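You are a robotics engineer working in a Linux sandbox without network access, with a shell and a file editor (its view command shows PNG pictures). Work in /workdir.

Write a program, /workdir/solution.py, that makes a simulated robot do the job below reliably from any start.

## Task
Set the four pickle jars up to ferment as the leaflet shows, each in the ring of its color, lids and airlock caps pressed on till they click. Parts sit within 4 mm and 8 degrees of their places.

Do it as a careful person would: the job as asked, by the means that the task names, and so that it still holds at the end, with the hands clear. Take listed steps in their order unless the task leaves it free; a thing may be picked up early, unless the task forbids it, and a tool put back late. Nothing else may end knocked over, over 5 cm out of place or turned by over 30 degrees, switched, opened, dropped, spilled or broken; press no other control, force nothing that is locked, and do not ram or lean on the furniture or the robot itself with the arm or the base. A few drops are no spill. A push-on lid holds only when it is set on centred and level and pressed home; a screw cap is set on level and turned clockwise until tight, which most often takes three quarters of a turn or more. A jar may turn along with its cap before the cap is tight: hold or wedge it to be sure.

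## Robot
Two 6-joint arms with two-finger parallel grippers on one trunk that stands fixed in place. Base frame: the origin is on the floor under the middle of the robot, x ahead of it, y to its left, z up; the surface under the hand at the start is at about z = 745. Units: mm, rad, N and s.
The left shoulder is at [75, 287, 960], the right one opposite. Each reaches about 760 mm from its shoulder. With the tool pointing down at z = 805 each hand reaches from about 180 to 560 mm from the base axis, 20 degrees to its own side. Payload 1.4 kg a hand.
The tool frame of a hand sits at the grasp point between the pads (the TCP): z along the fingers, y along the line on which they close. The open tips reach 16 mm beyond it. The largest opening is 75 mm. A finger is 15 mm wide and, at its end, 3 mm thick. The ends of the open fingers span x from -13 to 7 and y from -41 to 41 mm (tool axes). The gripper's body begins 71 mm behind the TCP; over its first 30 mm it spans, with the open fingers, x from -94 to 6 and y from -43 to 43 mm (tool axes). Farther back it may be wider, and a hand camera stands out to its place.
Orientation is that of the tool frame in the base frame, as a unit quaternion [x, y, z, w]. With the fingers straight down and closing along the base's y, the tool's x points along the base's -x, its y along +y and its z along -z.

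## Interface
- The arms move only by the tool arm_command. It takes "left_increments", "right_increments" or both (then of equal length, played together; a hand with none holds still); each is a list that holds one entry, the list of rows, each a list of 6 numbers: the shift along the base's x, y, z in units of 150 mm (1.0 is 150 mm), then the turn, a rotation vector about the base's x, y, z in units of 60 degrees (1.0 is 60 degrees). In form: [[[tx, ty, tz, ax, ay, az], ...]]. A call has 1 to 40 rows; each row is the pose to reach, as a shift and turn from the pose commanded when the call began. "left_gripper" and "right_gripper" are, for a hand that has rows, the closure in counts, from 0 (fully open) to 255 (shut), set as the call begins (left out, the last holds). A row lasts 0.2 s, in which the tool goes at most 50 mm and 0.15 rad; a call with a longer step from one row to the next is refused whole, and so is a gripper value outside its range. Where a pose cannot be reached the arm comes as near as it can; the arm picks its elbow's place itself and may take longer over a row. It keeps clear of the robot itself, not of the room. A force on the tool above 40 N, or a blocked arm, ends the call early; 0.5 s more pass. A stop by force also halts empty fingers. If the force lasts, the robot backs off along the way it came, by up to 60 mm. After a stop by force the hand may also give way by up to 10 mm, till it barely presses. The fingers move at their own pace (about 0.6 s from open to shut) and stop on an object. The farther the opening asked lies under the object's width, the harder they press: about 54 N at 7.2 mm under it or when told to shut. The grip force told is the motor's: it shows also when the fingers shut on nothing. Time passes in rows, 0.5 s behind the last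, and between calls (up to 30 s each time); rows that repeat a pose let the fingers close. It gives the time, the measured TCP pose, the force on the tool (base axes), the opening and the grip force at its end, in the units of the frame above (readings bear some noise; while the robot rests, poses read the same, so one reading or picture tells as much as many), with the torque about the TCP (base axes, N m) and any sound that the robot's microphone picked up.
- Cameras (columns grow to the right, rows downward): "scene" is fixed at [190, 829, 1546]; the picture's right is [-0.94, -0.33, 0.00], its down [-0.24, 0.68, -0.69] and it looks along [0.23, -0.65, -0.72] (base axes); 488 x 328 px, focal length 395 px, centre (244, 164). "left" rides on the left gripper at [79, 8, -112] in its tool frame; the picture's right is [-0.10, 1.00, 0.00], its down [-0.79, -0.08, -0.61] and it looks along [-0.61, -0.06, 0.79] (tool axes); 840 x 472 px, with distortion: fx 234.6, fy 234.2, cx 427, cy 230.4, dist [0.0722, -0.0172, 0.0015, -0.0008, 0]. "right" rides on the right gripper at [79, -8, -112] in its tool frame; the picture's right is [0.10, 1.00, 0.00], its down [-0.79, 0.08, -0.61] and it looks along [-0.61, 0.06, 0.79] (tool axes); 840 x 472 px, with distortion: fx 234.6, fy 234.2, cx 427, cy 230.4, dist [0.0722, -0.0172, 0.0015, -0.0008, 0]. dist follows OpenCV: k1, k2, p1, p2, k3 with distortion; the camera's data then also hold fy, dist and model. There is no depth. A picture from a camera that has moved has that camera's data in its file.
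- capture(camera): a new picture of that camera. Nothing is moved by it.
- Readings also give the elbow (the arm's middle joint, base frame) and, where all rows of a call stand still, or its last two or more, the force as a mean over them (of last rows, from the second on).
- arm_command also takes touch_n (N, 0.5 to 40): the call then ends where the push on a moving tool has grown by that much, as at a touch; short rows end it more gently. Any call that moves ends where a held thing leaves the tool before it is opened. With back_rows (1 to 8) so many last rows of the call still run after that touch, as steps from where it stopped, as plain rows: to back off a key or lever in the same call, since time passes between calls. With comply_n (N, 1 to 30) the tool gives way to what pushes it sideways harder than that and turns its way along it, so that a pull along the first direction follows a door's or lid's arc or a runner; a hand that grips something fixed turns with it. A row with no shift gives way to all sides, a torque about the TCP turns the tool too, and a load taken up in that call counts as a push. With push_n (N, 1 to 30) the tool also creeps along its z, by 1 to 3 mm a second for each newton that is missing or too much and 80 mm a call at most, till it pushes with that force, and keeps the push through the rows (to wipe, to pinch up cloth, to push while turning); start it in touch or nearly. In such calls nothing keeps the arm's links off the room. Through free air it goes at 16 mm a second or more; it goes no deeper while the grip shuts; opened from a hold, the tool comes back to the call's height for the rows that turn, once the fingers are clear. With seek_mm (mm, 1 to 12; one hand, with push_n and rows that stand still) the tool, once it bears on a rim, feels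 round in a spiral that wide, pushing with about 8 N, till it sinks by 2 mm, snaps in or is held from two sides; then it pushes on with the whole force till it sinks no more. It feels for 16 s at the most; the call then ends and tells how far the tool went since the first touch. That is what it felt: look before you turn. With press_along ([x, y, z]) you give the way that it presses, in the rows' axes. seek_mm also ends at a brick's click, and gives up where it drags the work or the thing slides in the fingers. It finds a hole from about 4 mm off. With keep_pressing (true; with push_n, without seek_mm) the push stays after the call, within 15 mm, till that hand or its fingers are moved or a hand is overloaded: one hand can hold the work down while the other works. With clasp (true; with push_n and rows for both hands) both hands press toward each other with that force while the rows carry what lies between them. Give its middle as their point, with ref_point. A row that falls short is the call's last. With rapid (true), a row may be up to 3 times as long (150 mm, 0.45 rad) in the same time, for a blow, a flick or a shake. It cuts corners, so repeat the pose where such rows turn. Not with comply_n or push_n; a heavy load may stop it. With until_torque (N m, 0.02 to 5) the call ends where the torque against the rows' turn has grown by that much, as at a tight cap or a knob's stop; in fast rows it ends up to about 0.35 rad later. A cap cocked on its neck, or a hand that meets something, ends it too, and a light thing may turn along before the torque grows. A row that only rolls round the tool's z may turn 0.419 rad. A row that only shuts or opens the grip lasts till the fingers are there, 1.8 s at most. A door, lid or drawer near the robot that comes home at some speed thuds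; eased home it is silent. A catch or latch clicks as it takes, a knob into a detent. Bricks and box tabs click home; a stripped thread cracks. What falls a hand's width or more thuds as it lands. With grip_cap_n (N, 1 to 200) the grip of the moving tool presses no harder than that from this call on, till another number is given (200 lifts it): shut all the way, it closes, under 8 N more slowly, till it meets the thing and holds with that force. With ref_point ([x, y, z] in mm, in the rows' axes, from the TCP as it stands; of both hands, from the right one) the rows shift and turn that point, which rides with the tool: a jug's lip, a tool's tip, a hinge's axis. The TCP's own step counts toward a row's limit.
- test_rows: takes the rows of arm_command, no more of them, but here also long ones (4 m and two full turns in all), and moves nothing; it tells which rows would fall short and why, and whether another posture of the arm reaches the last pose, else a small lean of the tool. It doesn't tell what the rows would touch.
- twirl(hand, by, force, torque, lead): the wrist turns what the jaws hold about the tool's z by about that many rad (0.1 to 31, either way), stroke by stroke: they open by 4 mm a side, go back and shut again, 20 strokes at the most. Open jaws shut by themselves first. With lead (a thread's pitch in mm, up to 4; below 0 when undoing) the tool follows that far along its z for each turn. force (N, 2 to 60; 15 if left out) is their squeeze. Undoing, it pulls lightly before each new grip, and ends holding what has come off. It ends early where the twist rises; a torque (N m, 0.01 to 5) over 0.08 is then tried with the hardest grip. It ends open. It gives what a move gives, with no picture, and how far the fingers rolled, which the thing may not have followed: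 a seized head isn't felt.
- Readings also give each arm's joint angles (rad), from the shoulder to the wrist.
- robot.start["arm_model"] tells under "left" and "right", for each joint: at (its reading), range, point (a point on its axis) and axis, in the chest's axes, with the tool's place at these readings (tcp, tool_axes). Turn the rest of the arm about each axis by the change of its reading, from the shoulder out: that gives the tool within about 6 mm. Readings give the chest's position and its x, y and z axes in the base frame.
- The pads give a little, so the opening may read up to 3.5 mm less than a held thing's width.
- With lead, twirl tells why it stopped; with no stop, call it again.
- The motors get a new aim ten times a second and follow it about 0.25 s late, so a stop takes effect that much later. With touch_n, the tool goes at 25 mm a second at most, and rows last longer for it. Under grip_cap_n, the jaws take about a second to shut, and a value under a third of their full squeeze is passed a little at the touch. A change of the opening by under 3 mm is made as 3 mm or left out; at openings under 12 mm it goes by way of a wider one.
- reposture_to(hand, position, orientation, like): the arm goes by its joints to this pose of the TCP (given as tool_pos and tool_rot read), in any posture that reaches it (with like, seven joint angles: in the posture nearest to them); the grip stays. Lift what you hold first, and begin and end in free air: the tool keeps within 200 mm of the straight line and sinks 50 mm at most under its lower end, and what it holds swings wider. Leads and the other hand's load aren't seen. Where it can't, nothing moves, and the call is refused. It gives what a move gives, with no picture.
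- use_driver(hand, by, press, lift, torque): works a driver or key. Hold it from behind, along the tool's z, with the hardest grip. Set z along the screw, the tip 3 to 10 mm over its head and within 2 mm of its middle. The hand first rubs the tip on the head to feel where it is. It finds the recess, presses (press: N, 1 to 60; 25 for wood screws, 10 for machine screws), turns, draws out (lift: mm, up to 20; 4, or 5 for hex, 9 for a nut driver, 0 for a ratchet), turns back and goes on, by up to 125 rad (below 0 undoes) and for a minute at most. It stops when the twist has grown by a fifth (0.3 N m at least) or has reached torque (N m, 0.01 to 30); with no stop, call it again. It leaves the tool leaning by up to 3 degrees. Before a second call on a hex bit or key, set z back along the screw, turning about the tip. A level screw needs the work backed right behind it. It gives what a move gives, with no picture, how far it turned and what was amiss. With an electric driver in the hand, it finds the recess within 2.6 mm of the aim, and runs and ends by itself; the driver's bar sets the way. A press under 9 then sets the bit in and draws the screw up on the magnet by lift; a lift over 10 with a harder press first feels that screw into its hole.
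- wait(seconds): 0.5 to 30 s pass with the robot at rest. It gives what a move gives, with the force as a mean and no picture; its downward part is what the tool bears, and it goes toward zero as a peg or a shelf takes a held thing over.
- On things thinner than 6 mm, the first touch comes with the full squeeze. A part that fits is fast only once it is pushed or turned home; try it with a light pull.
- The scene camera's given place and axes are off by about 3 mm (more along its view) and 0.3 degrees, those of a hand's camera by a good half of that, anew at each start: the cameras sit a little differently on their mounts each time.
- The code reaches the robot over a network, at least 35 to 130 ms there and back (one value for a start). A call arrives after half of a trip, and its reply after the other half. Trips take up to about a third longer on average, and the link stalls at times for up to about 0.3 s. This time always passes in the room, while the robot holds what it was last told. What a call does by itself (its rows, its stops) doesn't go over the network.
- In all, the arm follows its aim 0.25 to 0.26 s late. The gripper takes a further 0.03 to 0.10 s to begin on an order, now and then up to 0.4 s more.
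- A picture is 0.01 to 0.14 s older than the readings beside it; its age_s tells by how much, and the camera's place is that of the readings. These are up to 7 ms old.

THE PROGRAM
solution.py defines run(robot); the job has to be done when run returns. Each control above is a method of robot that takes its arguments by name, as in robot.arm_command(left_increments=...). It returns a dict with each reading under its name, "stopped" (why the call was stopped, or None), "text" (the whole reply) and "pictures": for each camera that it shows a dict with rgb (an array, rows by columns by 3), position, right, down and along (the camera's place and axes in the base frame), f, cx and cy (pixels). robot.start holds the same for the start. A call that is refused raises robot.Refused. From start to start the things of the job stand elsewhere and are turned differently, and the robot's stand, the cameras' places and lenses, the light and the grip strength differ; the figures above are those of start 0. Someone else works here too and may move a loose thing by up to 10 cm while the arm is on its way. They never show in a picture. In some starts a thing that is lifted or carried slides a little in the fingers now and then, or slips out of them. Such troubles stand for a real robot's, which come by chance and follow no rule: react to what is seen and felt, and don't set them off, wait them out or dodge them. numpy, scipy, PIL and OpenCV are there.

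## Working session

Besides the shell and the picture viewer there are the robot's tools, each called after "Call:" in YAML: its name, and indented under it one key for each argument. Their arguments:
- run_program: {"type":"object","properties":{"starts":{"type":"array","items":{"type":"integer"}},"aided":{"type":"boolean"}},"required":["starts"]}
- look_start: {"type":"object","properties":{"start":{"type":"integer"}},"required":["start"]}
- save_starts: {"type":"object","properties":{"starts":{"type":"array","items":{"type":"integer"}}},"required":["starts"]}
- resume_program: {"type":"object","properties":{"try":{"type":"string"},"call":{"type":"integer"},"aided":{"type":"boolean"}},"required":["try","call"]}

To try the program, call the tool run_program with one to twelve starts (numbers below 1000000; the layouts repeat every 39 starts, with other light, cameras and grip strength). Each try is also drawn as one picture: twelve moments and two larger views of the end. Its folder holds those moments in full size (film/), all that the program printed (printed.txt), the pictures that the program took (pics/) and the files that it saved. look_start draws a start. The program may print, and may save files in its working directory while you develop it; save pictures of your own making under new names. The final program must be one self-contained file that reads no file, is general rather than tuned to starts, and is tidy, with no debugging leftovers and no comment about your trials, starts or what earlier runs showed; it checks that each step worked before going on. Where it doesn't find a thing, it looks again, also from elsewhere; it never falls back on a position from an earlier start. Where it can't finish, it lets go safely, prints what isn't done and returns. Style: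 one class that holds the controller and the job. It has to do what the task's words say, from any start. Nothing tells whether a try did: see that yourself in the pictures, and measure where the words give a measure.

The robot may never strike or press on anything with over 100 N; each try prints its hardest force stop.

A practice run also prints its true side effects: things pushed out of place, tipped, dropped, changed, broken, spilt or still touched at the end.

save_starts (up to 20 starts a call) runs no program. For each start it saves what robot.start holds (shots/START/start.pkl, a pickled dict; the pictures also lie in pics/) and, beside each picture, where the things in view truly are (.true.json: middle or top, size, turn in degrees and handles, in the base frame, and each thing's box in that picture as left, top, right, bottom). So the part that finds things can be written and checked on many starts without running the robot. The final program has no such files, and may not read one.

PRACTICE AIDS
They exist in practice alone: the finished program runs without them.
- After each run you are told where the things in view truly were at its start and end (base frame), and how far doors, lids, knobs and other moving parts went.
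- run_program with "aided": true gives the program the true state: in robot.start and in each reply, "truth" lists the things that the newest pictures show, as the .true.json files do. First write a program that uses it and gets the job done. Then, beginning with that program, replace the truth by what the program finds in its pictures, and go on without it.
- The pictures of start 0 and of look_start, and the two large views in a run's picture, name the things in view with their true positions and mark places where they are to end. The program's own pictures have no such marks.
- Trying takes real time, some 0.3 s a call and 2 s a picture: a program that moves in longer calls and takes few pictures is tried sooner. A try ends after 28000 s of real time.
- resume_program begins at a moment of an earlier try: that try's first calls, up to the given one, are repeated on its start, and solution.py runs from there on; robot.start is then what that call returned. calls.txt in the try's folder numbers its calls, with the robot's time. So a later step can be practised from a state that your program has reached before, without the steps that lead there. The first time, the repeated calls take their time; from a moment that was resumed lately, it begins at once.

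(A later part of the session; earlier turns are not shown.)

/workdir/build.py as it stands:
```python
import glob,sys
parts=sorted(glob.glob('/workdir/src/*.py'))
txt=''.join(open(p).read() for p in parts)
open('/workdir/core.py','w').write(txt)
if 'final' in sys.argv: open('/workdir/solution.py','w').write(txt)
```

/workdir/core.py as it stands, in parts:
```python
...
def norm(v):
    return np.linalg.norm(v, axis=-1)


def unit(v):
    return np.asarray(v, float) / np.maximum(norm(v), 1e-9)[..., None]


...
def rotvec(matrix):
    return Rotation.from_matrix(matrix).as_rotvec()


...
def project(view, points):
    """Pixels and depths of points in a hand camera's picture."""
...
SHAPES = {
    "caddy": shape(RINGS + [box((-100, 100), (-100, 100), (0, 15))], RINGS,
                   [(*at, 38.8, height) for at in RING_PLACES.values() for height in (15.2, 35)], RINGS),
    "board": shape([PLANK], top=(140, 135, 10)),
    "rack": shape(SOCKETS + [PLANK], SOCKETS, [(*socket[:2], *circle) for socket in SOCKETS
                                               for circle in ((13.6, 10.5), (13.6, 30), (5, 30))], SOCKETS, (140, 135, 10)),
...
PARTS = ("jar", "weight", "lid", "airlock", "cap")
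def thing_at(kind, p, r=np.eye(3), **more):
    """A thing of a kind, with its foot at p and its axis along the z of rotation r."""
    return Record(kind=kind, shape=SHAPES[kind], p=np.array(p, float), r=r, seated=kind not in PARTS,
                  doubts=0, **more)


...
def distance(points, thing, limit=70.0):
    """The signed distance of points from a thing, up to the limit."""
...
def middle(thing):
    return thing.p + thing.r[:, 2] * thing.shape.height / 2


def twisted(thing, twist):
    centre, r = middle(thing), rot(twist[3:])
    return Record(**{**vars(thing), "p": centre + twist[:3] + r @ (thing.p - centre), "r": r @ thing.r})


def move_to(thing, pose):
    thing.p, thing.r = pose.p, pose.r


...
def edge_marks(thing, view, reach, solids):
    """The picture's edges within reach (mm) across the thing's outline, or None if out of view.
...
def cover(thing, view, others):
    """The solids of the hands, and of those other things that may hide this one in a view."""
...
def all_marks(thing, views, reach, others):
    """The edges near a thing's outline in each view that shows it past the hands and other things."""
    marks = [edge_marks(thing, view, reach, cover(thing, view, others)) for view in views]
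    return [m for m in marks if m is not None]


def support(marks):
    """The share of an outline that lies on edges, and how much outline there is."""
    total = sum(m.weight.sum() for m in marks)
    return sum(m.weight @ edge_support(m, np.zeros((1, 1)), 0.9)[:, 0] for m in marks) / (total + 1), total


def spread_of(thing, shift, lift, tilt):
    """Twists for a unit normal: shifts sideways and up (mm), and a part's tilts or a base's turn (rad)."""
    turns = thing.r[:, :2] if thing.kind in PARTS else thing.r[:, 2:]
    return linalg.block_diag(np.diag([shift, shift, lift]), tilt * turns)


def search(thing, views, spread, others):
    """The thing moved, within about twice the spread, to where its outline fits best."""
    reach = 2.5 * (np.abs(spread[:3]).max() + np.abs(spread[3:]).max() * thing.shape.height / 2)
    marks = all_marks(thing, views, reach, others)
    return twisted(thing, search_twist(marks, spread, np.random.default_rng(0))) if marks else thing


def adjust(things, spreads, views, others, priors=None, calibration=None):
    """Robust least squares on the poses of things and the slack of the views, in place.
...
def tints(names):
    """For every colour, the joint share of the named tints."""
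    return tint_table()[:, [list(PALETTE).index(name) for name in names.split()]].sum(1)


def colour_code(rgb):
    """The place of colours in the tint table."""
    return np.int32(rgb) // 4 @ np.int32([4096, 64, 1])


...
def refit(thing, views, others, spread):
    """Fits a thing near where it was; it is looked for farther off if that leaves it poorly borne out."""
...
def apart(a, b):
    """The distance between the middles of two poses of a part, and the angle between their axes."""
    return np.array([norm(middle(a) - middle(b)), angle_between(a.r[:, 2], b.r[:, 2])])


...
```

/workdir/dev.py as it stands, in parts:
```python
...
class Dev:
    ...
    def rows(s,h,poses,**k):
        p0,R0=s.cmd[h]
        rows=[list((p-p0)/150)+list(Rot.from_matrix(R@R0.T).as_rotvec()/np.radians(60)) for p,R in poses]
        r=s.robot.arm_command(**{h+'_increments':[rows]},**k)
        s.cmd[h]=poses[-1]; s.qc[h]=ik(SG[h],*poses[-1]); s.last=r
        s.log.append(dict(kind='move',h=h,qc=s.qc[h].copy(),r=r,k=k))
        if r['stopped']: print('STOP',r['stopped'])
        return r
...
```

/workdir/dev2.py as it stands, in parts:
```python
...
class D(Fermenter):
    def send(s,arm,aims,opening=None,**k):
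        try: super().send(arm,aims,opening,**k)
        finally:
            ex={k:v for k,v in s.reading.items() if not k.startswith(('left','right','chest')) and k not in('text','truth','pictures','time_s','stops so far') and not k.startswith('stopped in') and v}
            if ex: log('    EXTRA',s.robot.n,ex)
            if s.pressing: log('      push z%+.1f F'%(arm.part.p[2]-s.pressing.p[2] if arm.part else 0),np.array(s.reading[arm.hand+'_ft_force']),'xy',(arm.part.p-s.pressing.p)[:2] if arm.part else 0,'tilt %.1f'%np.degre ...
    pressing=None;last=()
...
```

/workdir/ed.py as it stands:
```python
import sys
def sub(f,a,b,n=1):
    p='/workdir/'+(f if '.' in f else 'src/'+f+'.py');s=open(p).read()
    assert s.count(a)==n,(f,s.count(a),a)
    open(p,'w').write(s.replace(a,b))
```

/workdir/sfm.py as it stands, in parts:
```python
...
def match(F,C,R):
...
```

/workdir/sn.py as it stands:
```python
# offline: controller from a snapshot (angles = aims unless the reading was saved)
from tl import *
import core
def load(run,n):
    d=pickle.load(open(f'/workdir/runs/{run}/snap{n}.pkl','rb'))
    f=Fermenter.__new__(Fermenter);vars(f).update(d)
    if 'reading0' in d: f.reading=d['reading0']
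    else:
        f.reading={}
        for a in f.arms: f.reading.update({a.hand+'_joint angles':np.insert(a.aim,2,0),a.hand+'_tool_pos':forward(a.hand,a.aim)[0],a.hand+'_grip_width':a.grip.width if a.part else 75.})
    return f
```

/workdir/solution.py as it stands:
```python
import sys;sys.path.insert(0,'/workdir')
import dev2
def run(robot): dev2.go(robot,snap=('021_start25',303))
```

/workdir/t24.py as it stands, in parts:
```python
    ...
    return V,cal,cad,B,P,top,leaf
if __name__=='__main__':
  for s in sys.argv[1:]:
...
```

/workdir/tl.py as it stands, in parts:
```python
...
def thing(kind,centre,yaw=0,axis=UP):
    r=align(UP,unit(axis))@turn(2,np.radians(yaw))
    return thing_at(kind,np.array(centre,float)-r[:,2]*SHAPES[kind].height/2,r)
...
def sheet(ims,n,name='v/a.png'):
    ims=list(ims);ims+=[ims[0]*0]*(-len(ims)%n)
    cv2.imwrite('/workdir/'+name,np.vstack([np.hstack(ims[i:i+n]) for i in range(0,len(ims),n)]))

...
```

```bash
cd /workdir; grep -v "^    glide\|^WORLD" runs/023_start25/log.txt | cut -c1-130 | head -120
```

```text
303 DELIVER airlock green right lean 37 drop 0 gap 11.7
    load 308 [-0.4 -0.7 -0.3] 0.9deg goal [-0.2 -0.2  0. ] off [-0.2 -2.1 21.3] tilt 0.4 [57, 69]
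    load 311 [ 0.2 -0.2 -0.3] 0.1deg goal [ 0.  -0.2  0. ] off [ 0.5  1.3 24.4] tilt 0.3 [56, 70]
    load 314 [-0.1 -0.   0.6] 0.3deg goal [-0.1  0.1 -0. ] off [-0.  -0.9 26. ] tilt 0.3 [55, 68]
    down miss [0.  0.6 1.3] F [11.6  9.1  3.3] trim [  1.4  -0.3 -10.2   4.8  -0.8  -1.4]
      push z+0.7 F [10.8  8.3  2.5] xy [0.1 0.6] tilt 0.7
      push z+0.7 F [ 3.6  2.7 -1. ] xy [0.3 0.8] tilt 0.9
    pressed True
    sits 321 True [56] [ 0.6 -0.2 -0.3] 1.9deg
321 FETCH airlock right [ 522.9 -381.1  774.9] tilt 0 lean 29 w30 h44 gap 13.9 t=611 cpu=2
    sight 324 [-0.2  1.6  0.1] 0.1deg [55]
    sight 326 [-0.   0.1  0.1] 0.2deg [54]
    down miss [-0.6 -0.4 -1. ] F [ 0.8 -1.3  4. ] trim [ 1.  -4.  -1.2 -0.4  6.6 -2.3]
    width 28.8 grip [-0.   0.7 -1.2]
329 DELIVER airlock orange right lean 29 drop 0 gap 11.3
    load 334 [ 1.2 -0.4 -1.3] 0.5deg goal [0.  0.2 0.2] off [ 0.2 -1.8 25.3] tilt 0.5 [53, 77]
    load 337 [-0.5 -0.   1.4] 1.1deg goal [0.1 0.3 0.1] off [ 0.4  0.5 23.2] tilt 1.1 [53, 72]
    down miss [0.  0.4 2.8] F [8.  4.2 2.1] trim [ 1.3  1.3 -3.   0.2  1.1 -2.2]
      push z+0.8 F [8.1 4.3 2.8] xy [-0.8 -0.1] tilt 0.5
      push z+0.8 F [-4.  -4.  -3.8] xy [-0.6 -0. ] tilt 0.4
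    pressed True
    sits 344 True [60] [ 0.3 -0.6 -0.6] 0.7deg
344 FETCH airlock right [ 268.6 -401.7  774.9] tilt 0 lean 29 w30 h44 gap 14.0 t=653 cpu=5
    sight 347 [0.7 1.2 0.1] 0.5deg [56]
    down miss [-0.8  0.1  0.6] F [-0.3 -1.3  4.2] trim [ 1.4 -2.5 -0.5 -1.7  7.4  0.9]
    width 28.6 grip [1.4 2.6 0.3]
350 DELIVER airlock purple right lean 29 drop 0 gap 12.9
    load 356 [0.5 0.2 0.5] 1.8deg goal [-0.1 -0.2 -0.1] off [ 0.7  0.4 24.4] tilt 1.6 [58, 71]
    down miss [0.5 0.8 3.2] F [6.3 6.2 2.6] trim [-0.1 -0.7 -2.3 -0.8 -1.   1.3]
      push z+0.5 F [4.4 3.6 1.2] xy [0.3 0.9] tilt 0.9
      push z+0.4 F [-0.2 -2.  -1.7] xy [0.9 1.1] tilt 0.9
    pressed True
    sits 363 True [54] [ 0.3 -1.4  1. ] 0.8deg
363 FETCH airlock right [ 286.8 -280.4  784.9] tilt 0 lean 13 w30 h45 gap 14.0 t=694 cpu=6
    sight 366 [ 0.3  0.3 -0. ] 0.3deg [56]
    down miss [-1.2 -0.3 -0.1] F [-0.4 -1.8  4.6] trim [-1.  -5.8 -2.   2.6 -3.1 -4.1]
    width 28.8 grip [ 0.  -1.3 -0.4]
369 DELIVER airlock yellow right lean 13 drop 0 gap 12.4
    load 374 [-0.5  2.   1.1] 1.2deg goal [-0.   0.8 -0.2] off [-0.8 -0.4 23.8] tilt 1.1 [49, 67]
    down miss [-1.2  1.   3. ] F [6.4 5.2 2.5] trim [ 3.2 -2.9 -5.2  2.1  4.6 -2.5]
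      push z+2.5 F [4.9 3.5 1.8] xy [-0.9  1.3] tilt 0.6
      push z+2.3 F [3.  0.3 0.5] xy [-1.1  1.4] tilt 0.6
    pressed True
    sits 381 True [59] [ 0.7  0.5 -0.7] 0.6deg
381 FETCH cap left [ 300.9 -106.3  760.8] tilt 0 lean 21 w36 h17 gap 14.0 t=729 cpu=7
    sight 385 [-0.5  0.7  0.1] 0.5deg [76]
    down miss [0.5 0.1 0.2] F [0.8 0.3 3.6] trim [-0.6 -9.   3.1 -3.1 -2.3 -2.6]
    width 34.9 grip [ 2.6  3.5 -0. ]
388 DELIVER cap green left lean 21 drop 0 gap 7.5
    load 393 [ 0.3 -0.  -1.7] 1.0deg goal [-0.7  0.6  0.1] off [ 0.8 -0.1 13.9] tilt 0.7 [61, 52]
    down miss [ 0.3 -0.5  0.3] F [10.8 -4.3  2.6] trim [ 1.7 -3.8  1.7 -2.7  3.3  0.4]
      push z+0.2 F [ 8.2 -3.   2.7] xy [ 0.4 -0.4] tilt 0.8
    EXTRA 396 {'heard': 'snap'}
      push z-1.5 F [ 7.5 -3.1  2.5] xy [ 0.2 -0. ] tilt 1.0
    pressed True
    sits 400 True [71] [-0.3 -0.2 -0.1] 2.1deg
400 FETCH cap right [ 349.9 -177.4  760.8] tilt 0 lean 29 w36 h17 gap 14.0 t=766 cpu=9
    sight 403 [-0.3  0.3  0.1] 0.6deg [71]
    down miss [-0.8  0.6  0.1] F [ 1.3 -1.6  5.2] trim [ 2.6 -4.9 -6.7  5.6  1.8  1.2]
    width 34.6 grip [ 0.4 -1.2 -0.1]
406 DELIVER cap orange right lean 29 drop 0 gap 7.5
    load 412 [ 2.6  1.7 -1.5] 3.1deg goal [0.4 0.4 0.1] off [ 2.2  1.2 13.9] tilt 2.6 [64, 50]
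    load 415 [ 2.3  1.8 -1.4] 2.6deg goal [ 0.2 -0.1  0. ] off [ 2.7  1.  16.1] tilt 2.7 [57, 52]
    load 418 [ 0.1  0.  -0.5] 1.8deg goal [0.  0.4 0.1] off [-0.1 -0.3 17.4] tilt 1.8 [65, 51]
    down miss [1.  1.4 6.3] F [10.3  6.1  5.1] trim [ 2.2 -2.4  3.4 -5.3  2.6  0.4]
      push z+6.4 F [5.2 2.7 1.8] xy [0.9 2.3] tilt 1.7
    pressed False
    load 424 [0.9 0.5 0.6] 0.9deg goal [-0.4 -0.5  0. ] off [ 1.5  1.1 14.9] tilt 0.8 [63, 50]
424 DELIVER cap yellow right lean 23 drop 0 gap 8.0
    load 429 [-1.5 -1.   0.1] 2.7deg goal [-0.8 -0.9  0.3] off [-1.6 -0.8 15. ] tilt 2.8 [65, 52]
    load 432 [-2.9 -3.1  1.5] 2.4deg goal [-0.3 -0.3 -0. ] off [-2.5 -2.5 18.9] tilt 2.5 [69, 54]
    load 435 [ 0.2 -0.1  0.1] 1.2deg goal [0.  0.1 0.1] off [-0.4  1.7 16.3] tilt 1.3 [67, 53]
    load 438 [-0.4  0.1  0. ] 0.4deg goal [-0.2 -0.1  0.1] off [-0.  -0.4 16.4] tilt 0.5 [68, 52]
    down miss [1.6 0.9 1. ] F [1.5 1.  7.6] trim [-0.6 -5.  -1.6  1.8 -2.3 -2.7]
      push z+0.7 F [ 1.7 -0.8  7. ] xy [1.6 1.1] tilt 0.6
    EXTRA 441 {'heard': 'snap'}
      push z-0.7 F [ 0.2 -0.8  6.8] xy [1.4 0.2] tilt 0.4
    pressed True
    sits 445 True [64] [ 0.9  0.8 -0.9] 2.1deg
445 FETCH cap right [ 282.  -195.3  760.8] tilt 0 lean 29 w36 h17 gap 12.5 t=835 cpu=13
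    sight 448 [-0.  -0.2  0.1] 0.1deg [65]
    down miss [-1.4 -0.6 -0.7] F [ 0.5 -0.4  3.8] trim [ 1.2 -4.4 -0.3 -2.4  4.1  1. ]
    width 34.4 grip [ 0.9 -4.4 -0.8]
451 DELIVER cap orange right lean 29 drop 0 gap 7.4
    load 456 [ 1.6  1.2 -1.3] 2.5deg goal [-0.2 -0.4 -0.1] off [ 2.2  0.7 14.3] tilt 2.5 [68, 49]
    load 459 [ 3.4  2.4 -2.1] 3.2deg goal [-0.3  0.   0. ] off [ 2.9  3.9 14.8] tilt 2.8 [65, 51]
459 DELIVER cap orange right lean 25 drop 0 gap 8.0
    load 463 [-1.4 -0.7  0.6] 0.7deg goal [0.5 0.3 0. ] off [-1.8 -1.3 15.3] tilt 0.9 [68, 50]
    load 466 [-0.2 -0.2  1. ] 0.5deg goal [-0.1  0.1 -0. ] off [-0.1 -0.3 18.5] tilt 0.7 [62, 50]
    down miss [2.3 2.1 7.3] F [9.8 6.8 4.6] trim [ 0.9 -6.6  4.6 -2.9 -0.6 -0.6]
      push z+7.3 F [8.7 5.5 4.7] xy [2.7 2.6] tilt 1.8
    pressed False
    load 472 [-1.9 -1.1  1. ] 1.8deg goal [ 0.3  0.4 -0.1] off [-2.9 -1.  19.8] tilt 1.8 [65, 51]
    load 475 [ 1.1 -0.  -0.5] 0.0deg goal [-0.  -0.3 -0.1] off [ 1.7  0.  16.4] tilt 0.2 [66, 51]
    down miss [1.7 0.3 6. ] F [10.2  5.8  4.4] trim [ 2.  -7.5 10.3 -7.9  4.   2.4]
      push z+0.7 F [10.9  7.1  3.8] xy [ 0.4 -0.1] tilt 1.0
    EXTRA 478 {'heard': 'snap'}
      push z-0.6 F [ 2.8  0.1 -0.5] xy [ 1.1 -0. ] tilt 0.9
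    pressed True
    sits 482 True [77] [-0.9 -0.5 -0.9] 2.0deg
482 FETCH cap right [ 577.4 -392.2  750.7] tilt 0 lean 29 w36 h18 gap 14.0 t=892 cpu=15
    sight 485 [-1.2  1.4  0.1] 0.5deg [71]
    sight 487 [-0.2  0.3  0.1] 0.3deg [75]
    down miss [-0.   0.3 -0.3] F [ 0.5 -0.9  3.7] trim [ 1.9 -4.5 -1.4  0.2  2.4 -1.4]
    width 34.9 grip [ 0.8  0.7 -0.4]
490 DELIVER cap purple right lean 29 drop 0 gap 7.9
    load 496 [ 2.9  2.7 -1.9] 0.7deg goal [ 0.2  1.2 -0. ] off [ 3.2  1.5 14.8] tilt 0.5 [59, 49]
    load 499 [ 0.4  1.3 -0.4] 0.7deg goal [0.1 0.5 0. ] off [-0.1 -0.3 15. ] tilt 0.8 [61, 50]
    down miss [0.9 1.5 3. ] F [7.  6.9 2.2] trim [ 2.1 -1.1 -2.8  0.4  2.4 -1.4]
      push z-0.3 F [5.9 6.8 1. ] xy [1.7 2.5] tilt 1.2
      push z-0.7 F [6.  6.2 0. ] xy [1.7 3.2] tilt 1.4
    EXTRA 503 {'heard': 'snap'}
      push z-1.9 F [ 3.8  3.1 -0.9] xy [1.8 3. ] tilt 1.3
    pressed True
    sits 507 True [78] [ 0.2 -0.6 -1. ] 1.6deg
!! END [5, 5, 5, 5] calls 509 t 947 cpu 17
```

```bash
cd /workdir && cat >> sn.py <<'EOF'
def sight(run,name):
    d=pickle.load(open(f'/workdir/runs/{run}/{name}.pkl','rb'));V=[]
    for v in d['views']:
        v=Record(**v);v.smooth=cv2.imdecode(v.png,1);v.rgb=v.smooth;v.free=cv2.imdecode(v.free,0);V.append(v)
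    d['views']=V;return Record(**d)
def show(things,view,others=(),mm=45,S=300,at=None,raw=False):
    p=middle(things[0]) if at is None else at
    uv,d=project(view,p);w=mm*view.focal[0]/max(d,1);k=S/(2*w)
    M=np.array([[k,0,S/2-k*uv[0]],[0,k,S/2-k*uv[1]]])
    im=cv2.warpAffine(view.smooth[...,::-1].copy(),M,(S,S),flags=cv2.INTER_CUBIC)
    for t,col in zip([] if raw else things,[(0,255,0),(255,255,0),(255,0,255)]*9):
        m=edge_marks(t,view,1,cover(t,view,list(others)))
        if m is not None:
            for u in m.pixels@M[:,:2].T+M[:,2]: cv2.circle(im,(int(u[0]*8),int(u[1]*8)),9,col,-1,cv2.LINE_AA,3)
    return im
EOF
cat > t37.py <<'EOF'
from sn import *
run=sys.argv[1];ims=[[],[]]
for n in sys.argv[2:]:
    d=sight(run,'sight'+n.rstrip('r'))
    for k,v in enumerate(d.views): ims[k].append(show(d.focus,v,d.things,mm=36 if d.focus[0].kind!='jar' else 70,raw=n.endswith('r')))
sheet(ims[0]+ims[1],len(ims[0]))
EOF
python3 t37.py 023_start25 412r 412 415 438 496
```

```text
(no output)
```

View /workdir/v/a.png

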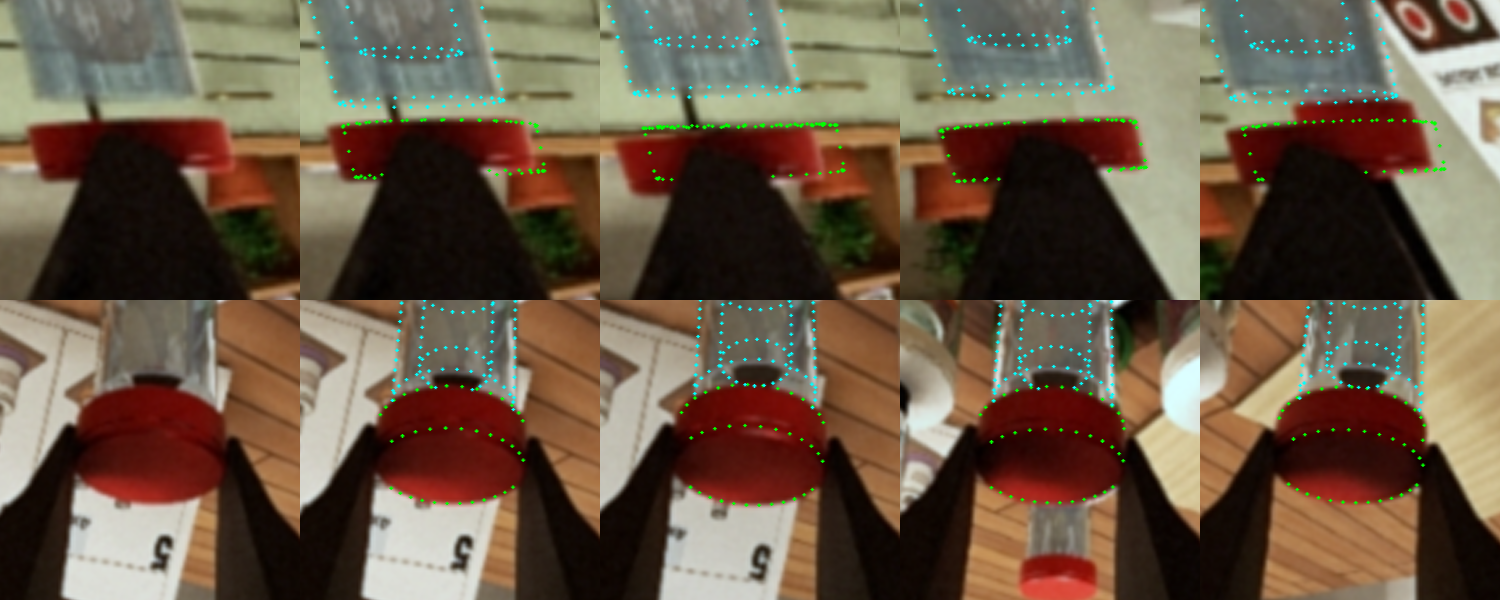

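```bash
cd /workdir && cat > t38.py <<'EOF'
# replay sight_load offline from the state before it; prints shift statistics
from sn import *
import re,copy
def loads(runs):
    for run in runs:
        for l in open(f'runs/{run}/log.txt'):
            m=re.match(r'\s+load (\d+)',l)
            if m: yield run,int(m[1])
def replay(d,start=None):
    idx=[next(i for i,t in enumerate(d.things) if t is f) for f in d.focus]
    T=copy.deepcopy(d.old);V=[Record(**vars(v)) for v in d.views]
    for t in T: t.shape=SHAPES[t.kind]
    part,base=T[idx[0]],T[idx[1]];o=Record(**vars(part));level=thing_at(base.kind,base.p)
    if start is not None: move_to(part,twisted(part,start))
    spreads=(2,2,.05),(1.5,.5,.008)
    sh=[refit(t,V,T,s) for t,s in zip((part,base),spreads)]
    adjust([part,base],[spread_of(t,*s) for t,s in zip((part,base),spreads)],V,T,[part,level])
    return part,base,o,level,V,T,sh
if __name__=='__main__':
    R={};rg=np.random.default_rng(0)
    for run,n in loads(sys.argv[1:]):
        d=sight(run,f'sight{n}');part,base,o,level,V,T,sh=replay(d)
        rel=middle(part)-base.p;sc=[]
        for k in range(3):
            p2,b2,*_=replay(d,np.r_[rg.normal(0,2,3),rg.normal(0,.04,3)]);sc.append([norm(middle(p2)-b2.p-rel),np.degrees(apart(p2,part)[1])])
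        R.setdefault(part.kind,[]).append([*(apart(part,o)*[1,57.3]),norm(base.p-level.p),*np.mean(sc,0),*np.max(sc,0),*sh])
    for k,v in R.items(): print(k,len(v),'shift,deg,base,scatter mean(mm,deg) max(mm,deg),shares',np.mean(v,0),'worst',np.max(v,0)[:7])
EOF
export OMP_NUM_THREADS=1; python3 t38.py 020_start18 020_start25 021_start25 023_start25
python3 - <<'EOF'
from ed import sub
sub('40_fit','''    level = 5 + 0.15 * peak[:, :1]
    return Record(slope=np.hstack([shift, np.cross(points - middle(thing), shift)]), where=where * (peak > 0),
''','''    level, spin = 5 + 0.15 * peak[:, :1], np.cross(points - middle(thing), shift)
    if thing.kind in PARTS:  # Apparent size is too easily biased to tell a small thing's distance.
        sight = unit(middle(thing) - view.position)
        shift = shift - np.outer(shift @ sight, sight)
    return Record(slope=np.hstack([shift, spin]), where=where * (peak > 0),
''')
EOF
python3 build.py; python3 t38.py 020_start18 020_start25 021_start25 023_start25
```

```text
jar 19 shift,deg,base,scatter mean(mm,deg) max(mm,deg),shares [1.43 0.76 0.44 0.63 0.57 1.01 0.95 0.55 0.68] worst [3.9  2.05 0.93 2.38 1.55 2.9  2.77]
weight 13 shift,deg,base,scatter mean(mm,deg) max(mm,deg),shares [1.17 1.66 0.7  0.86 1.48 1.6  2.33 0.67 0.61] worst [2.31 3.29 1.5  2.17 3.36 5.14 4.1 ]
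lid 4 shift,deg,base,scatter mean(mm,deg) max(mm,deg),shares [1.66 0.59 1.11 0.1  0.2  0.15 0.33 0.76 0.57] worst [2.66 0.82 1.67 0.18 0.38 0.27 0.58]
airlock 15 shift,deg,base,scatter mean(mm,deg) max(mm,deg),shares [1.05 0.99 0.66 0.24 0.49 0.42 0.74 0.56 0.76] worst [2.16 2.01 1.58 1.34 3.23 2.02 4.52]
cap 17 shift,deg,base,scatter mean(mm,deg) max(mm,deg),shares [1.89 1.57 0.55 1.09 1.54 2.09 2.78 0.67 0.52] worst [4.7  3.   1.21 3.48 5.55 6.82 8.53]
jar 19 shift,deg,base,scatter mean(mm,deg) max(mm,deg),shares [1.32 0.87 0.42 0.85 0.84 1.31 1.35 0.54 0.68] worst [2.4  2.11 0.84 2.16 2.4  3.13 3.27]
weight 13 shift,deg,base,scatter mean(mm,deg) max(mm,deg),shares [1.13 1.56 0.64 0.82 1.67 1.71 2.88 0.66 0.61] worst [2.08 2.45 1.7  3.04 4.58 7.77 6.41]
lid 4 shift,deg,base,scatter mean(mm,deg) max(mm,deg),shares [1.76 0.53 0.96 0.1  0.21 0.13 0.27 0.76 0.57] worst [2.8  0.82 1.21 0.18 0.49 0.19 0.5 ]
airlock 15 shift,deg,base,scatter mean(mm,deg) max(mm,deg),shares [1.05 0.98 0.6  0.29 0.42 0.61 0.8  0.56 0.76] worst [2.26 2.05 1.43 1.16 1.46 2.41 3.22]
cap 17 shift,deg,base,scatter mean(mm,deg) max(mm,deg),shares [2.22 1.52 0.46 1.15 1.5  2.06 2.52 0.66 0.52] worst [4.62 3.02 1.01 3.01 3.56 6.51 8.35]
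```

```bash
cd /workdir && cat > t39.py <<'EOF'
from t38 import *
kind=sys.argv[1];rg=np.random.default_rng(0);rows=[]
for run,n in loads(sys.argv[2:]):
    d=sight(run,f'sight{n}')
    if d.focus[0].kind!=kind: continue
    S=[replay(d,np.r_[rg.normal(0,2,3),rg.normal(0,.04,3)]*(k>0)) for k in range(4)]
    M=np.array([middle(s[0])-s[1].p for s in S]);D=norm(M[:,None]-M);i,j=np.unravel_index(D.argmax(),D.shape)
    rows.append((D.max(),run,n,S[i],S[j]))
rows.sort(key=lambda r:-r[0]);ims=[[],[]]
for D,run,n,a,b in rows[:3]:
    for s in (a,b):
        sup=[[round(x,2) for x in support([m])] for m in all_marks(s[0],s[4],1,s[5])]
        print(run,n,'%.1f'%D,middle(s[0])-middle(s[2]),'tilt %.1f'%np.degrees(np.arccos(s[0].r[2,2])),np.array(sup).ravel(),np.array(s[6]))
        for k,v in enumerate(s[4]): ims[k].append(show([s[0]],v,s[5],mm=32,S=260,at=middle(a[0])))
sheet(ims[0]+ims[1],6)
EOF
OMP_NUM_THREADS=1 python3 t39.py cap 023_start25
```

```text
023_start25 472 6.2 [ 2.02  1.4  -1.65] tilt 2.3 [ 0.6  41.7   0.71 38.  ] [0.62 0.54]
023_start25 472 6.2 [-2.39 -1.45  1.43] tilt 1.5 [ 0.54 44.11  0.78 38.  ] [0.66 0.54]
023_start25 412 4.6 [ 0.81  0.73 -0.64] tilt 3.0 [ 0.78 43.55  0.64 39.92] [0.58 0.5 ]
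023_start25 412 4.6 [ 4.23  2.83 -2.77] tilt 3.6 [ 0.68 64.05  0.64 38.93] [0.67 0.51]
023_start25 466 4.5 [-1.36 -1.04  1.88] tilt 2.2 [ 0.58 42.72  0.75 38.  ] [0.65 0.52]
023_start25 466 4.5 [ 1.77  1.01 -0.25] tilt 1.9 [ 0.62 44.84  0.68 38.  ] [0.63 0.51]
```

View /workdir/v/a.png

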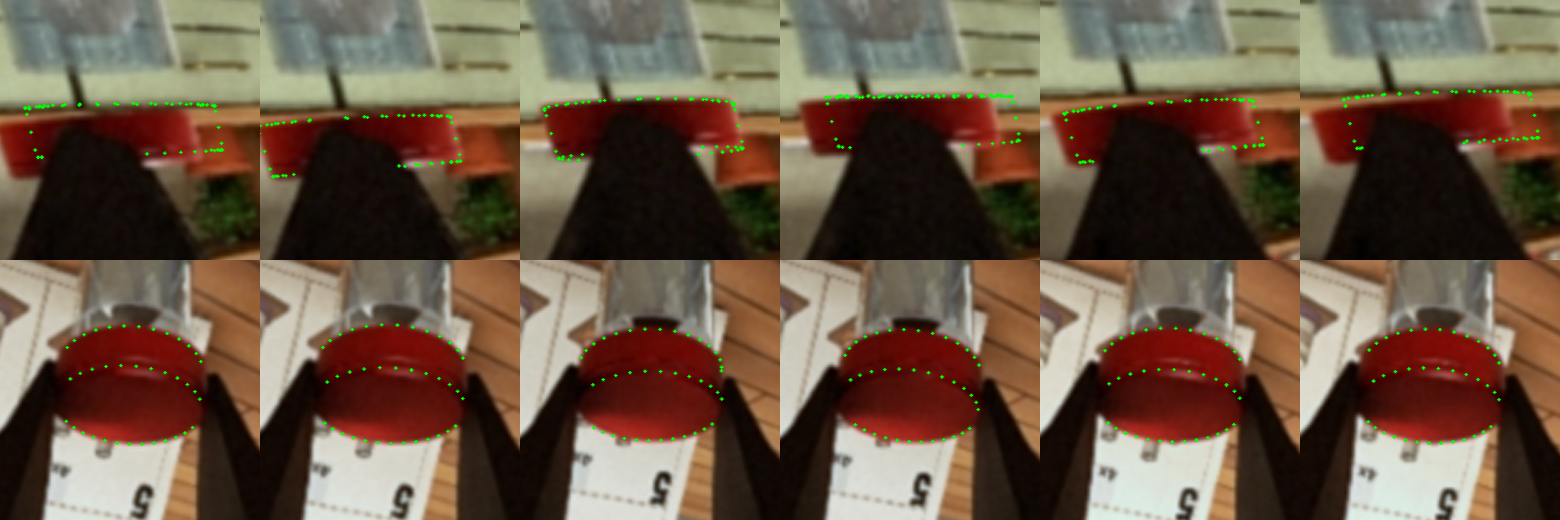

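```bash
cd /workdir && python3 - <<'EOF'
from ed import sub
sub('40_fit','''    order = np.argsort(-peak, 1)[:, :int(2 + width / 2)]
    peak, where = np.take_along_axis(peak, order, 1), np.take_along_axis(where, order, 1)
''','''    own = np.ones_like(peak)
    if thing.kind in OPAQUE:
        tint = np.pad(tints(thing.tint)[colour_code(profile / 3)], ((0, 0), (2, 1)), "edge")
        own = np.minimum(0.2 + 1.3 * np.maximum(tint[:, :-8], tint[:, 8:]), 1)
    order = np.argsort(-peak * own, 1)[:, :int(2 + width / 2)]
    peak, where, own = (np.take_along_axis(each, order, 1) for each in (peak, where, own))
''')
sub('40_fit','strength=peak**2 / (peak**2 + level**2)','strength=own * peak**2 / (peak**2 + level**2)')
sub('40_fit','5 + 0.15 * peak[:, :1]','5 + 0.15 * peak[:, :1]')
sub('40_fit','VIEW_SLACK = np','OPAQUE = ("weight", "lid", "cap")\nVIEW_SLACK = np')
EOF
export OMP_NUM_THREADS=1; python3 build.py; python3 t38.py 020_start18 020_start25 021_start25 023_start25
sed -i 's/if thing.kind in PARTS:  # Apparent/if 0 and thing.kind in PARTS:  # Apparent/' core.py;  python3 t38.py 020_start18 020_start25 021_start25 023_start25; python3 build.py; python3 t39.py weight 020_start18 020_start25
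```

```text
jar 19 shift,deg,base,scatter mean(mm,deg) max(mm,deg),shares [1.32 0.87 0.42 0.85 0.84 1.31 1.35 0.54 0.68] worst [2.4  2.11 0.84 2.16 2.4  3.13 3.27]
weight 13 shift,deg,base,scatter mean(mm,deg) max(mm,deg),shares [1.27 1.64 0.65 0.45 0.95 0.9  1.76 0.62 0.61] worst [2.02 2.69 1.79 1.21 2.41 2.46 3.79]
lid 4 shift,deg,base,scatter mean(mm,deg) max(mm,deg),shares [1.79 0.61 0.96 0.07 0.14 0.1  0.21 0.6  0.57] worst [2.85 0.82 1.2  0.09 0.22 0.14 0.26]
airlock 15 shift,deg,base,scatter mean(mm,deg) max(mm,deg),shares [1.04 0.98 0.6  0.3  0.42 0.62 0.8  0.56 0.66] worst [2.26 2.05 1.44 1.17 1.46 2.42 3.24]
cap 17 shift,deg,base,scatter mean(mm,deg) max(mm,deg),shares [2.04 1.22 0.47 0.94 1.12 1.62 1.87 0.63 0.52] worst [4.47 2.78 1.03 3.09 2.32 4.25 4.06]
jar 19 shift,deg,base,scatter mean(mm,deg) max(mm,deg),shares [1.43 0.76 0.44 0.63 0.57 1.01 0.95 0.55 0.68] worst [3.9  2.05 0.93 2.38 1.55 2.9  2.77]
weight 13 shift,deg,base,scatter mean(mm,deg) max(mm,deg),shares [1.25 1.61 0.7  0.86 1.33 1.49 1.98 0.62 0.61] worst [1.99 2.6  1.5  2.27 2.84 4.88 3.86]
lid 4 shift,deg,base,scatter mean(mm,deg) max(mm,deg),shares [1.66 0.6  1.12 0.16 0.35 0.21 0.47 0.61 0.57] worst [2.68 0.84 1.66 0.39 1.08 0.5  1.27]
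airlock 15 shift,deg,base,scatter mean(mm,deg) max(mm,deg),shares [1.05 0.99 0.66 0.24 0.49 0.42 0.74 0.56 0.66] worst [2.15 2.02 1.59 1.34 3.23 2.01 4.51]
cap 17 shift,deg,base,scatter mean(mm,deg) max(mm,deg),shares [2.18 1.46 0.55 0.74 1.08 1.22 1.74 0.64 0.52] worst [5.16 3.3  1.16 2.86 3.4  3.62 4.42]
020_start25 188 2.9 [ 0.52 -1.41 -0.66] tilt 2.6 [ 0.67 60.    0.59 58.19] [0.62 0.62]
020_start25 188 2.9 [-0.46 -0.51  1.84] tilt 2.1 [ 0.69 60.    0.57 56.56] [0.63 0.63]
020_start25 170 1.7 [-0.45 -0.75  1.68] tilt 1.7 [ 0.67 61.99  0.64 57.47] [0.62 0.63]
020_start25 170 1.7 [ 0.2  -1.42  0.15] tilt 2.5 [ 0.68 63.    0.57 55.13] [0.59 0.63]
020_start18 192 1.5 [0.12 0.03 0.23] tilt 2.0 [ 0.63 64.96  0.62 47.47] [0.64 0.58]
020_start18 192 1.5 [-0.54  0.27  1.56] tilt 1.1 [ 0.61 63.92  0.58 51.1 ] [0.58 0.58]
```

View /workdir/v/a.png

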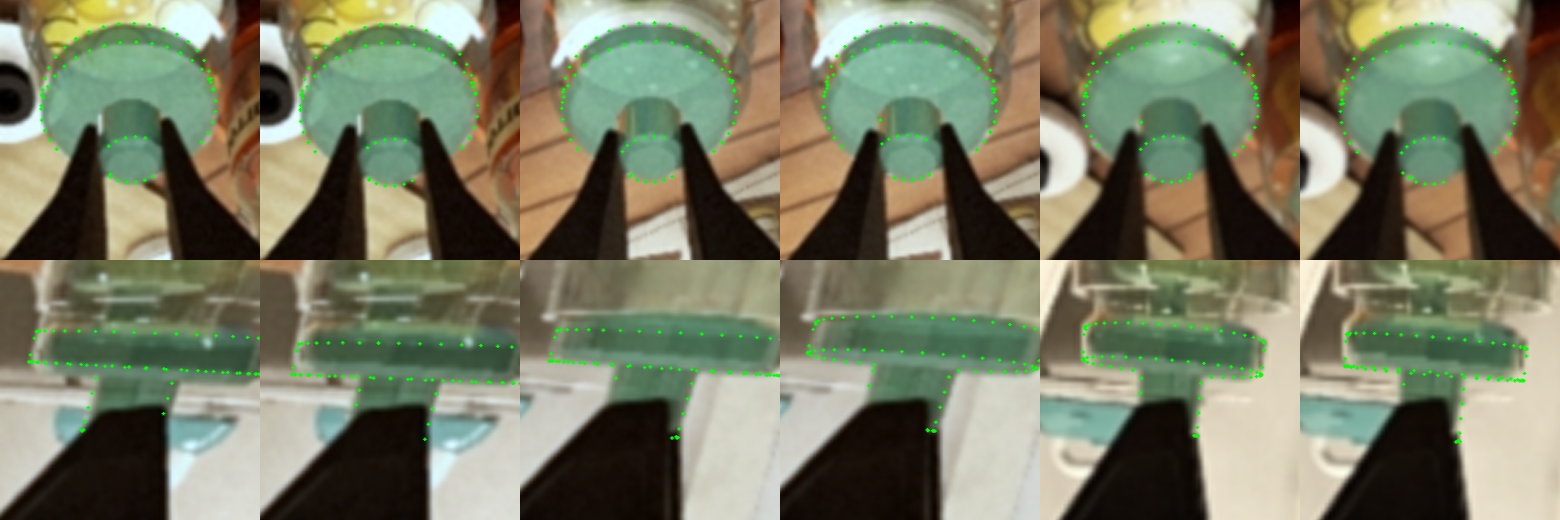

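```bash
cd /workdir && OMP_NUM_THREADS=1 python3 t39.py cap 023_start25
```

```text
023_start25 415 3.4 [-1.48 -0.93  1.18] tilt 2.4 [ 0.65 44.67  0.63 39.88] [0.58 0.52]
023_start25 415 3.4 [ 1.01  0.77 -0.41] tilt 1.3 [ 0.45 44.92  0.72 37.  ] [0.54 0.52]
023_start25 429 3.1 [ 0.93  0.14 -1.23] tilt 4.7 [ 0.61 64.65  0.53 39.88] [0.58 0.52]
023_start25 429 3.1 [-1.57 -1.22  0.13] tilt 3.2 [ 0.57 47.47  0.69 39.  ] [0.63 0.52]
023_start25 412 2.6 [ 2.25  1.38 -1.54] tilt 2.3 [ 0.6  45.6   0.69 37.99] [0.6  0.51]
023_start25 412 2.6 [ 4.19  2.89 -2.65] tilt 3.6 [ 0.63 64.08  0.65 38.93] [0.62 0.51]
```

View /workdir/v/a.png

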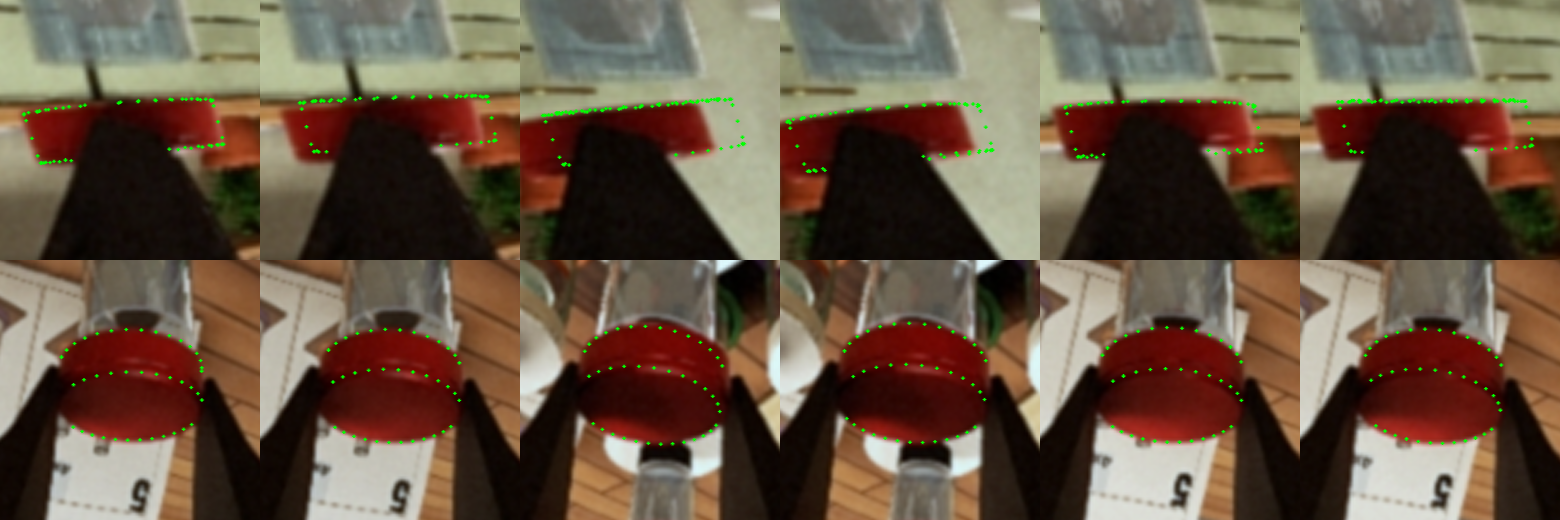

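```bash
cd /workdir && python3 - <<'EOF'
from ed import sub
sub('40_fit','''    if thing.kind in PARTS:  # Apparent size is too easily biased to tell a small thing's distance.
        sight = unit(middle(thing) - view.position)
        shift = shift - np.outer(shift @ sight, sight)
''','''    weight = np.minimum(norm(along) / 3, 1)
    if thing.kind in PARTS:
        if DEPTH:
            sight = unit(middle(thing) - view.position)
            shift = shift - np.outer(shift @ sight, sight)
        rare = ((normal @ normal.T)**8 @ weight + 2)**-GAMMA
        weight = weight * rare * weight.sum() / (weight @ rare)
''')
sub('40_fit','weight=np.minimum(norm(along) / 3, 1),','weight=weight,')
sub('40_fit','OPAQUE = ("weight", "lid", "cap")\n','import os;DEPTH=int(os.environ.get("DEPTH",1));GAMMA=float(os.environ.get("GAMMA",1));OPAQUE = os.environ.get("OPAQUE","weight cap").split()\n')
EOF
export OMP_NUM_THREADS=1; python3 build.py; R="020_start18 020_start25 021_start25 023_start25"
(for g in 0.7 1.0; do echo D1 $g; DEPTH=1 GAMMA=$g python3 t38.py $R; done > o1.txt &  for g in 0.7 1.0; do echo D0 $g; DEPTH=0 GAMMA=$g python3 t38.py $R; done > o2.txt; wait); cat o1.txt o2.txt | sed 's/shift,deg.*shares//'
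```

```text
D1 0.7
jar 19  [1.29 0.89 0.42 0.8  0.94 1.38 1.57 0.53 0.68] worst [2.37 2.29 0.85 1.78 1.83 2.88 2.9 ]
weight 13  [1.19 1.88 0.68 0.29 1.   0.57 1.79 0.61 0.61] worst [1.96 2.86 1.68 0.72 2.55 1.25 3.45]
lid 4  [1.83 0.55 1.02 0.15 0.2  0.25 0.34 0.76 0.54] worst [3.   0.82 1.26 0.2  0.52 0.33 0.9 ]
airlock 15  [1.06 0.97 0.61 0.38 0.53 0.73 0.97 0.55 0.77] worst [2.37 2.13 1.42 1.03 1.7  2.54 4.91]
cap 17  [2.41 1.67 0.44 0.64 1.16 0.95 1.88 0.6  0.51] worst [5.5  3.8  0.95 4.13 3.71 4.45 4.93]
D1 1.0
jar 19  [1.4  1.04 0.42 0.85 0.97 1.33 1.77 0.52 0.68] worst [2.79 2.45 0.81 1.67 2.23 2.44 5.49]
weight 13  [1.27 1.86 0.77 0.31 0.86 0.56 1.38 0.62 0.61] worst [1.96 3.16 1.76 0.8  2.53 1.77 3.53]
lid 4  [1.79 0.52 1.05 0.15 0.17 0.2  0.27 0.76 0.53] worst [2.89 0.8  1.27 0.35 0.32 0.43 0.45]
airlock 15  [1.05 0.92 0.6  0.52 0.74 1.07 1.16 0.54 0.77] worst [2.3  2.15 1.43 2.27 3.26 5.33 4.86]
cap 17  [2.73 2.56 0.39 0.65 1.37 1.29 2.43 0.61 0.51] worst [5.98 6.5  0.99 2.97 3.59 6.8  9.2 ]
D0 0.7
jar 19  [1.25 0.77 0.42 0.58 0.75 0.91 1.1  0.54 0.68] worst [2.32 2.42 0.82 1.58 1.66 2.04 2.57]
weight 13  [1.2  1.66 0.73 0.41 0.96 0.94 1.75 0.62 0.61] worst [1.89 3.1  1.48 1.05 1.66 3.07 3.73]
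lid 4  [1.68 0.56 1.2  0.11 0.26 0.17 0.35 0.77 0.55] worst [2.73 0.81 1.7  0.23 0.69 0.3  0.83]
airlock 15  [0.95 0.93 0.68 0.39 0.46 0.67 0.85 0.55 0.77] worst [2.22 2.12 1.5  2.22 1.83 2.57 4.13]
cap 17  [2.11 1.76 0.5  0.54 1.23 0.8  1.88 0.61 0.51] worst [5.52 3.73 1.18 1.72 3.49 2.41 6.02]
D0 1.0
jar 19  [1.3  0.89 0.43 0.56 0.68 0.93 1.09 0.55 0.69] worst [2.4  2.41 0.81 1.73 1.79 2.91 2.78]
weight 13  [1.15 1.73 0.75 0.29 1.05 0.49 1.83 0.62 0.61] worst [1.88 2.71 1.7  0.72 1.96 1.09 4.26]
lid 4  [1.7  0.54 1.19 0.1  0.23 0.14 0.32 0.76 0.54] worst [2.74 0.8  1.66 0.2  0.61 0.24 0.71]
airlock 15  [0.95 0.94 0.65 0.39 0.7  0.67 1.17 0.54 0.77] worst [2.24 2.25 1.52 1.97 3.57 2.56 5.33]
cap 17  [2.47 2.16 0.51 0.83 1.57 1.37 2.87 0.6  0.51] worst [5.88 5.35 1.27 4.24 3.89 4.56 6.81]
```

```bash
cd /workdir && cat > t40.py <<'EOF'
from t38 import *
d=sight('023_start25','sight429');part,base,o,level,V,T,sh=replay(d)
print('old->fit',middle(part)-middle(o),[ (v.position-w.position, rotvec(v.rotation@w.rotation.T)*1000) for v,w in zip(V,d.views)])
u=unit(middle(part)-V[1].position);print(u,norm(middle(part)-V[1].position),norm(middle(part)-V[0].position))
ims=[[],[]]
for s in (0,-2,-4,-6,-8):
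    p=twisted(part,np.r_[s*u,0,0,0]);T2=[t for t in T if t is not part]
    a=Record(**vars(p));b=search(a,V,spread_of(a,.4,.4,.05),T2)
    print(s,[np.array(support([m])) for m in all_marks(b,V,1,T2)],middle(b)-middle(p),b.r[:,2]*57.3)
    for k,v in enumerate(V): ims[k].append(show([b],v,T2,mm=28,S=310,at=middle(part)-4*u))
sheet(ims[0]+ims[1],5)
EOF
OMP_NUM_THREADS=1 DEPTH=0 GAMMA=0.7 python3 t40.py
```

```text
old->fit [-2.34 -1.88  0.57] [(array([-0.  ,  0.08,  0.02]), array([ 0.34, -0.54,  0.29])), (array([ 0.15,  0.12, -0.28]), array([-0.48,  0.48, -0.02]))]
[ 0.61  0.53 -0.59] 150.2014831355297 242.2785644245934
0 [array([ 0.49, 46.43]), array([ 0.67, 38.  ])] [ 0.08 -0.13 -0.06] [ 2.33  3.02 57.17]
-2 [array([ 0.44, 46.96]), array([ 0.66, 38.  ])] [ 0.01  0.15 -0.32] [ 0.35  4.86 57.09]
-4 [array([ 0.62, 47.63]), array([ 0.55, 39.99])] [ 0.18  0.24 -0.79] [-0.09  7.86 56.76]
-6 [array([ 0.1 , 44.14]), array([ 0.65, 40.  ])] [ 0.46  0.25 -0.39] [ 2.19  4.44 57.09]
-8 [array([ 0.14, 36.49]), array([ 0.54, 44.77])] [ 0.45 -0.21  0.08] [ 5.82  4.34 56.84]
```

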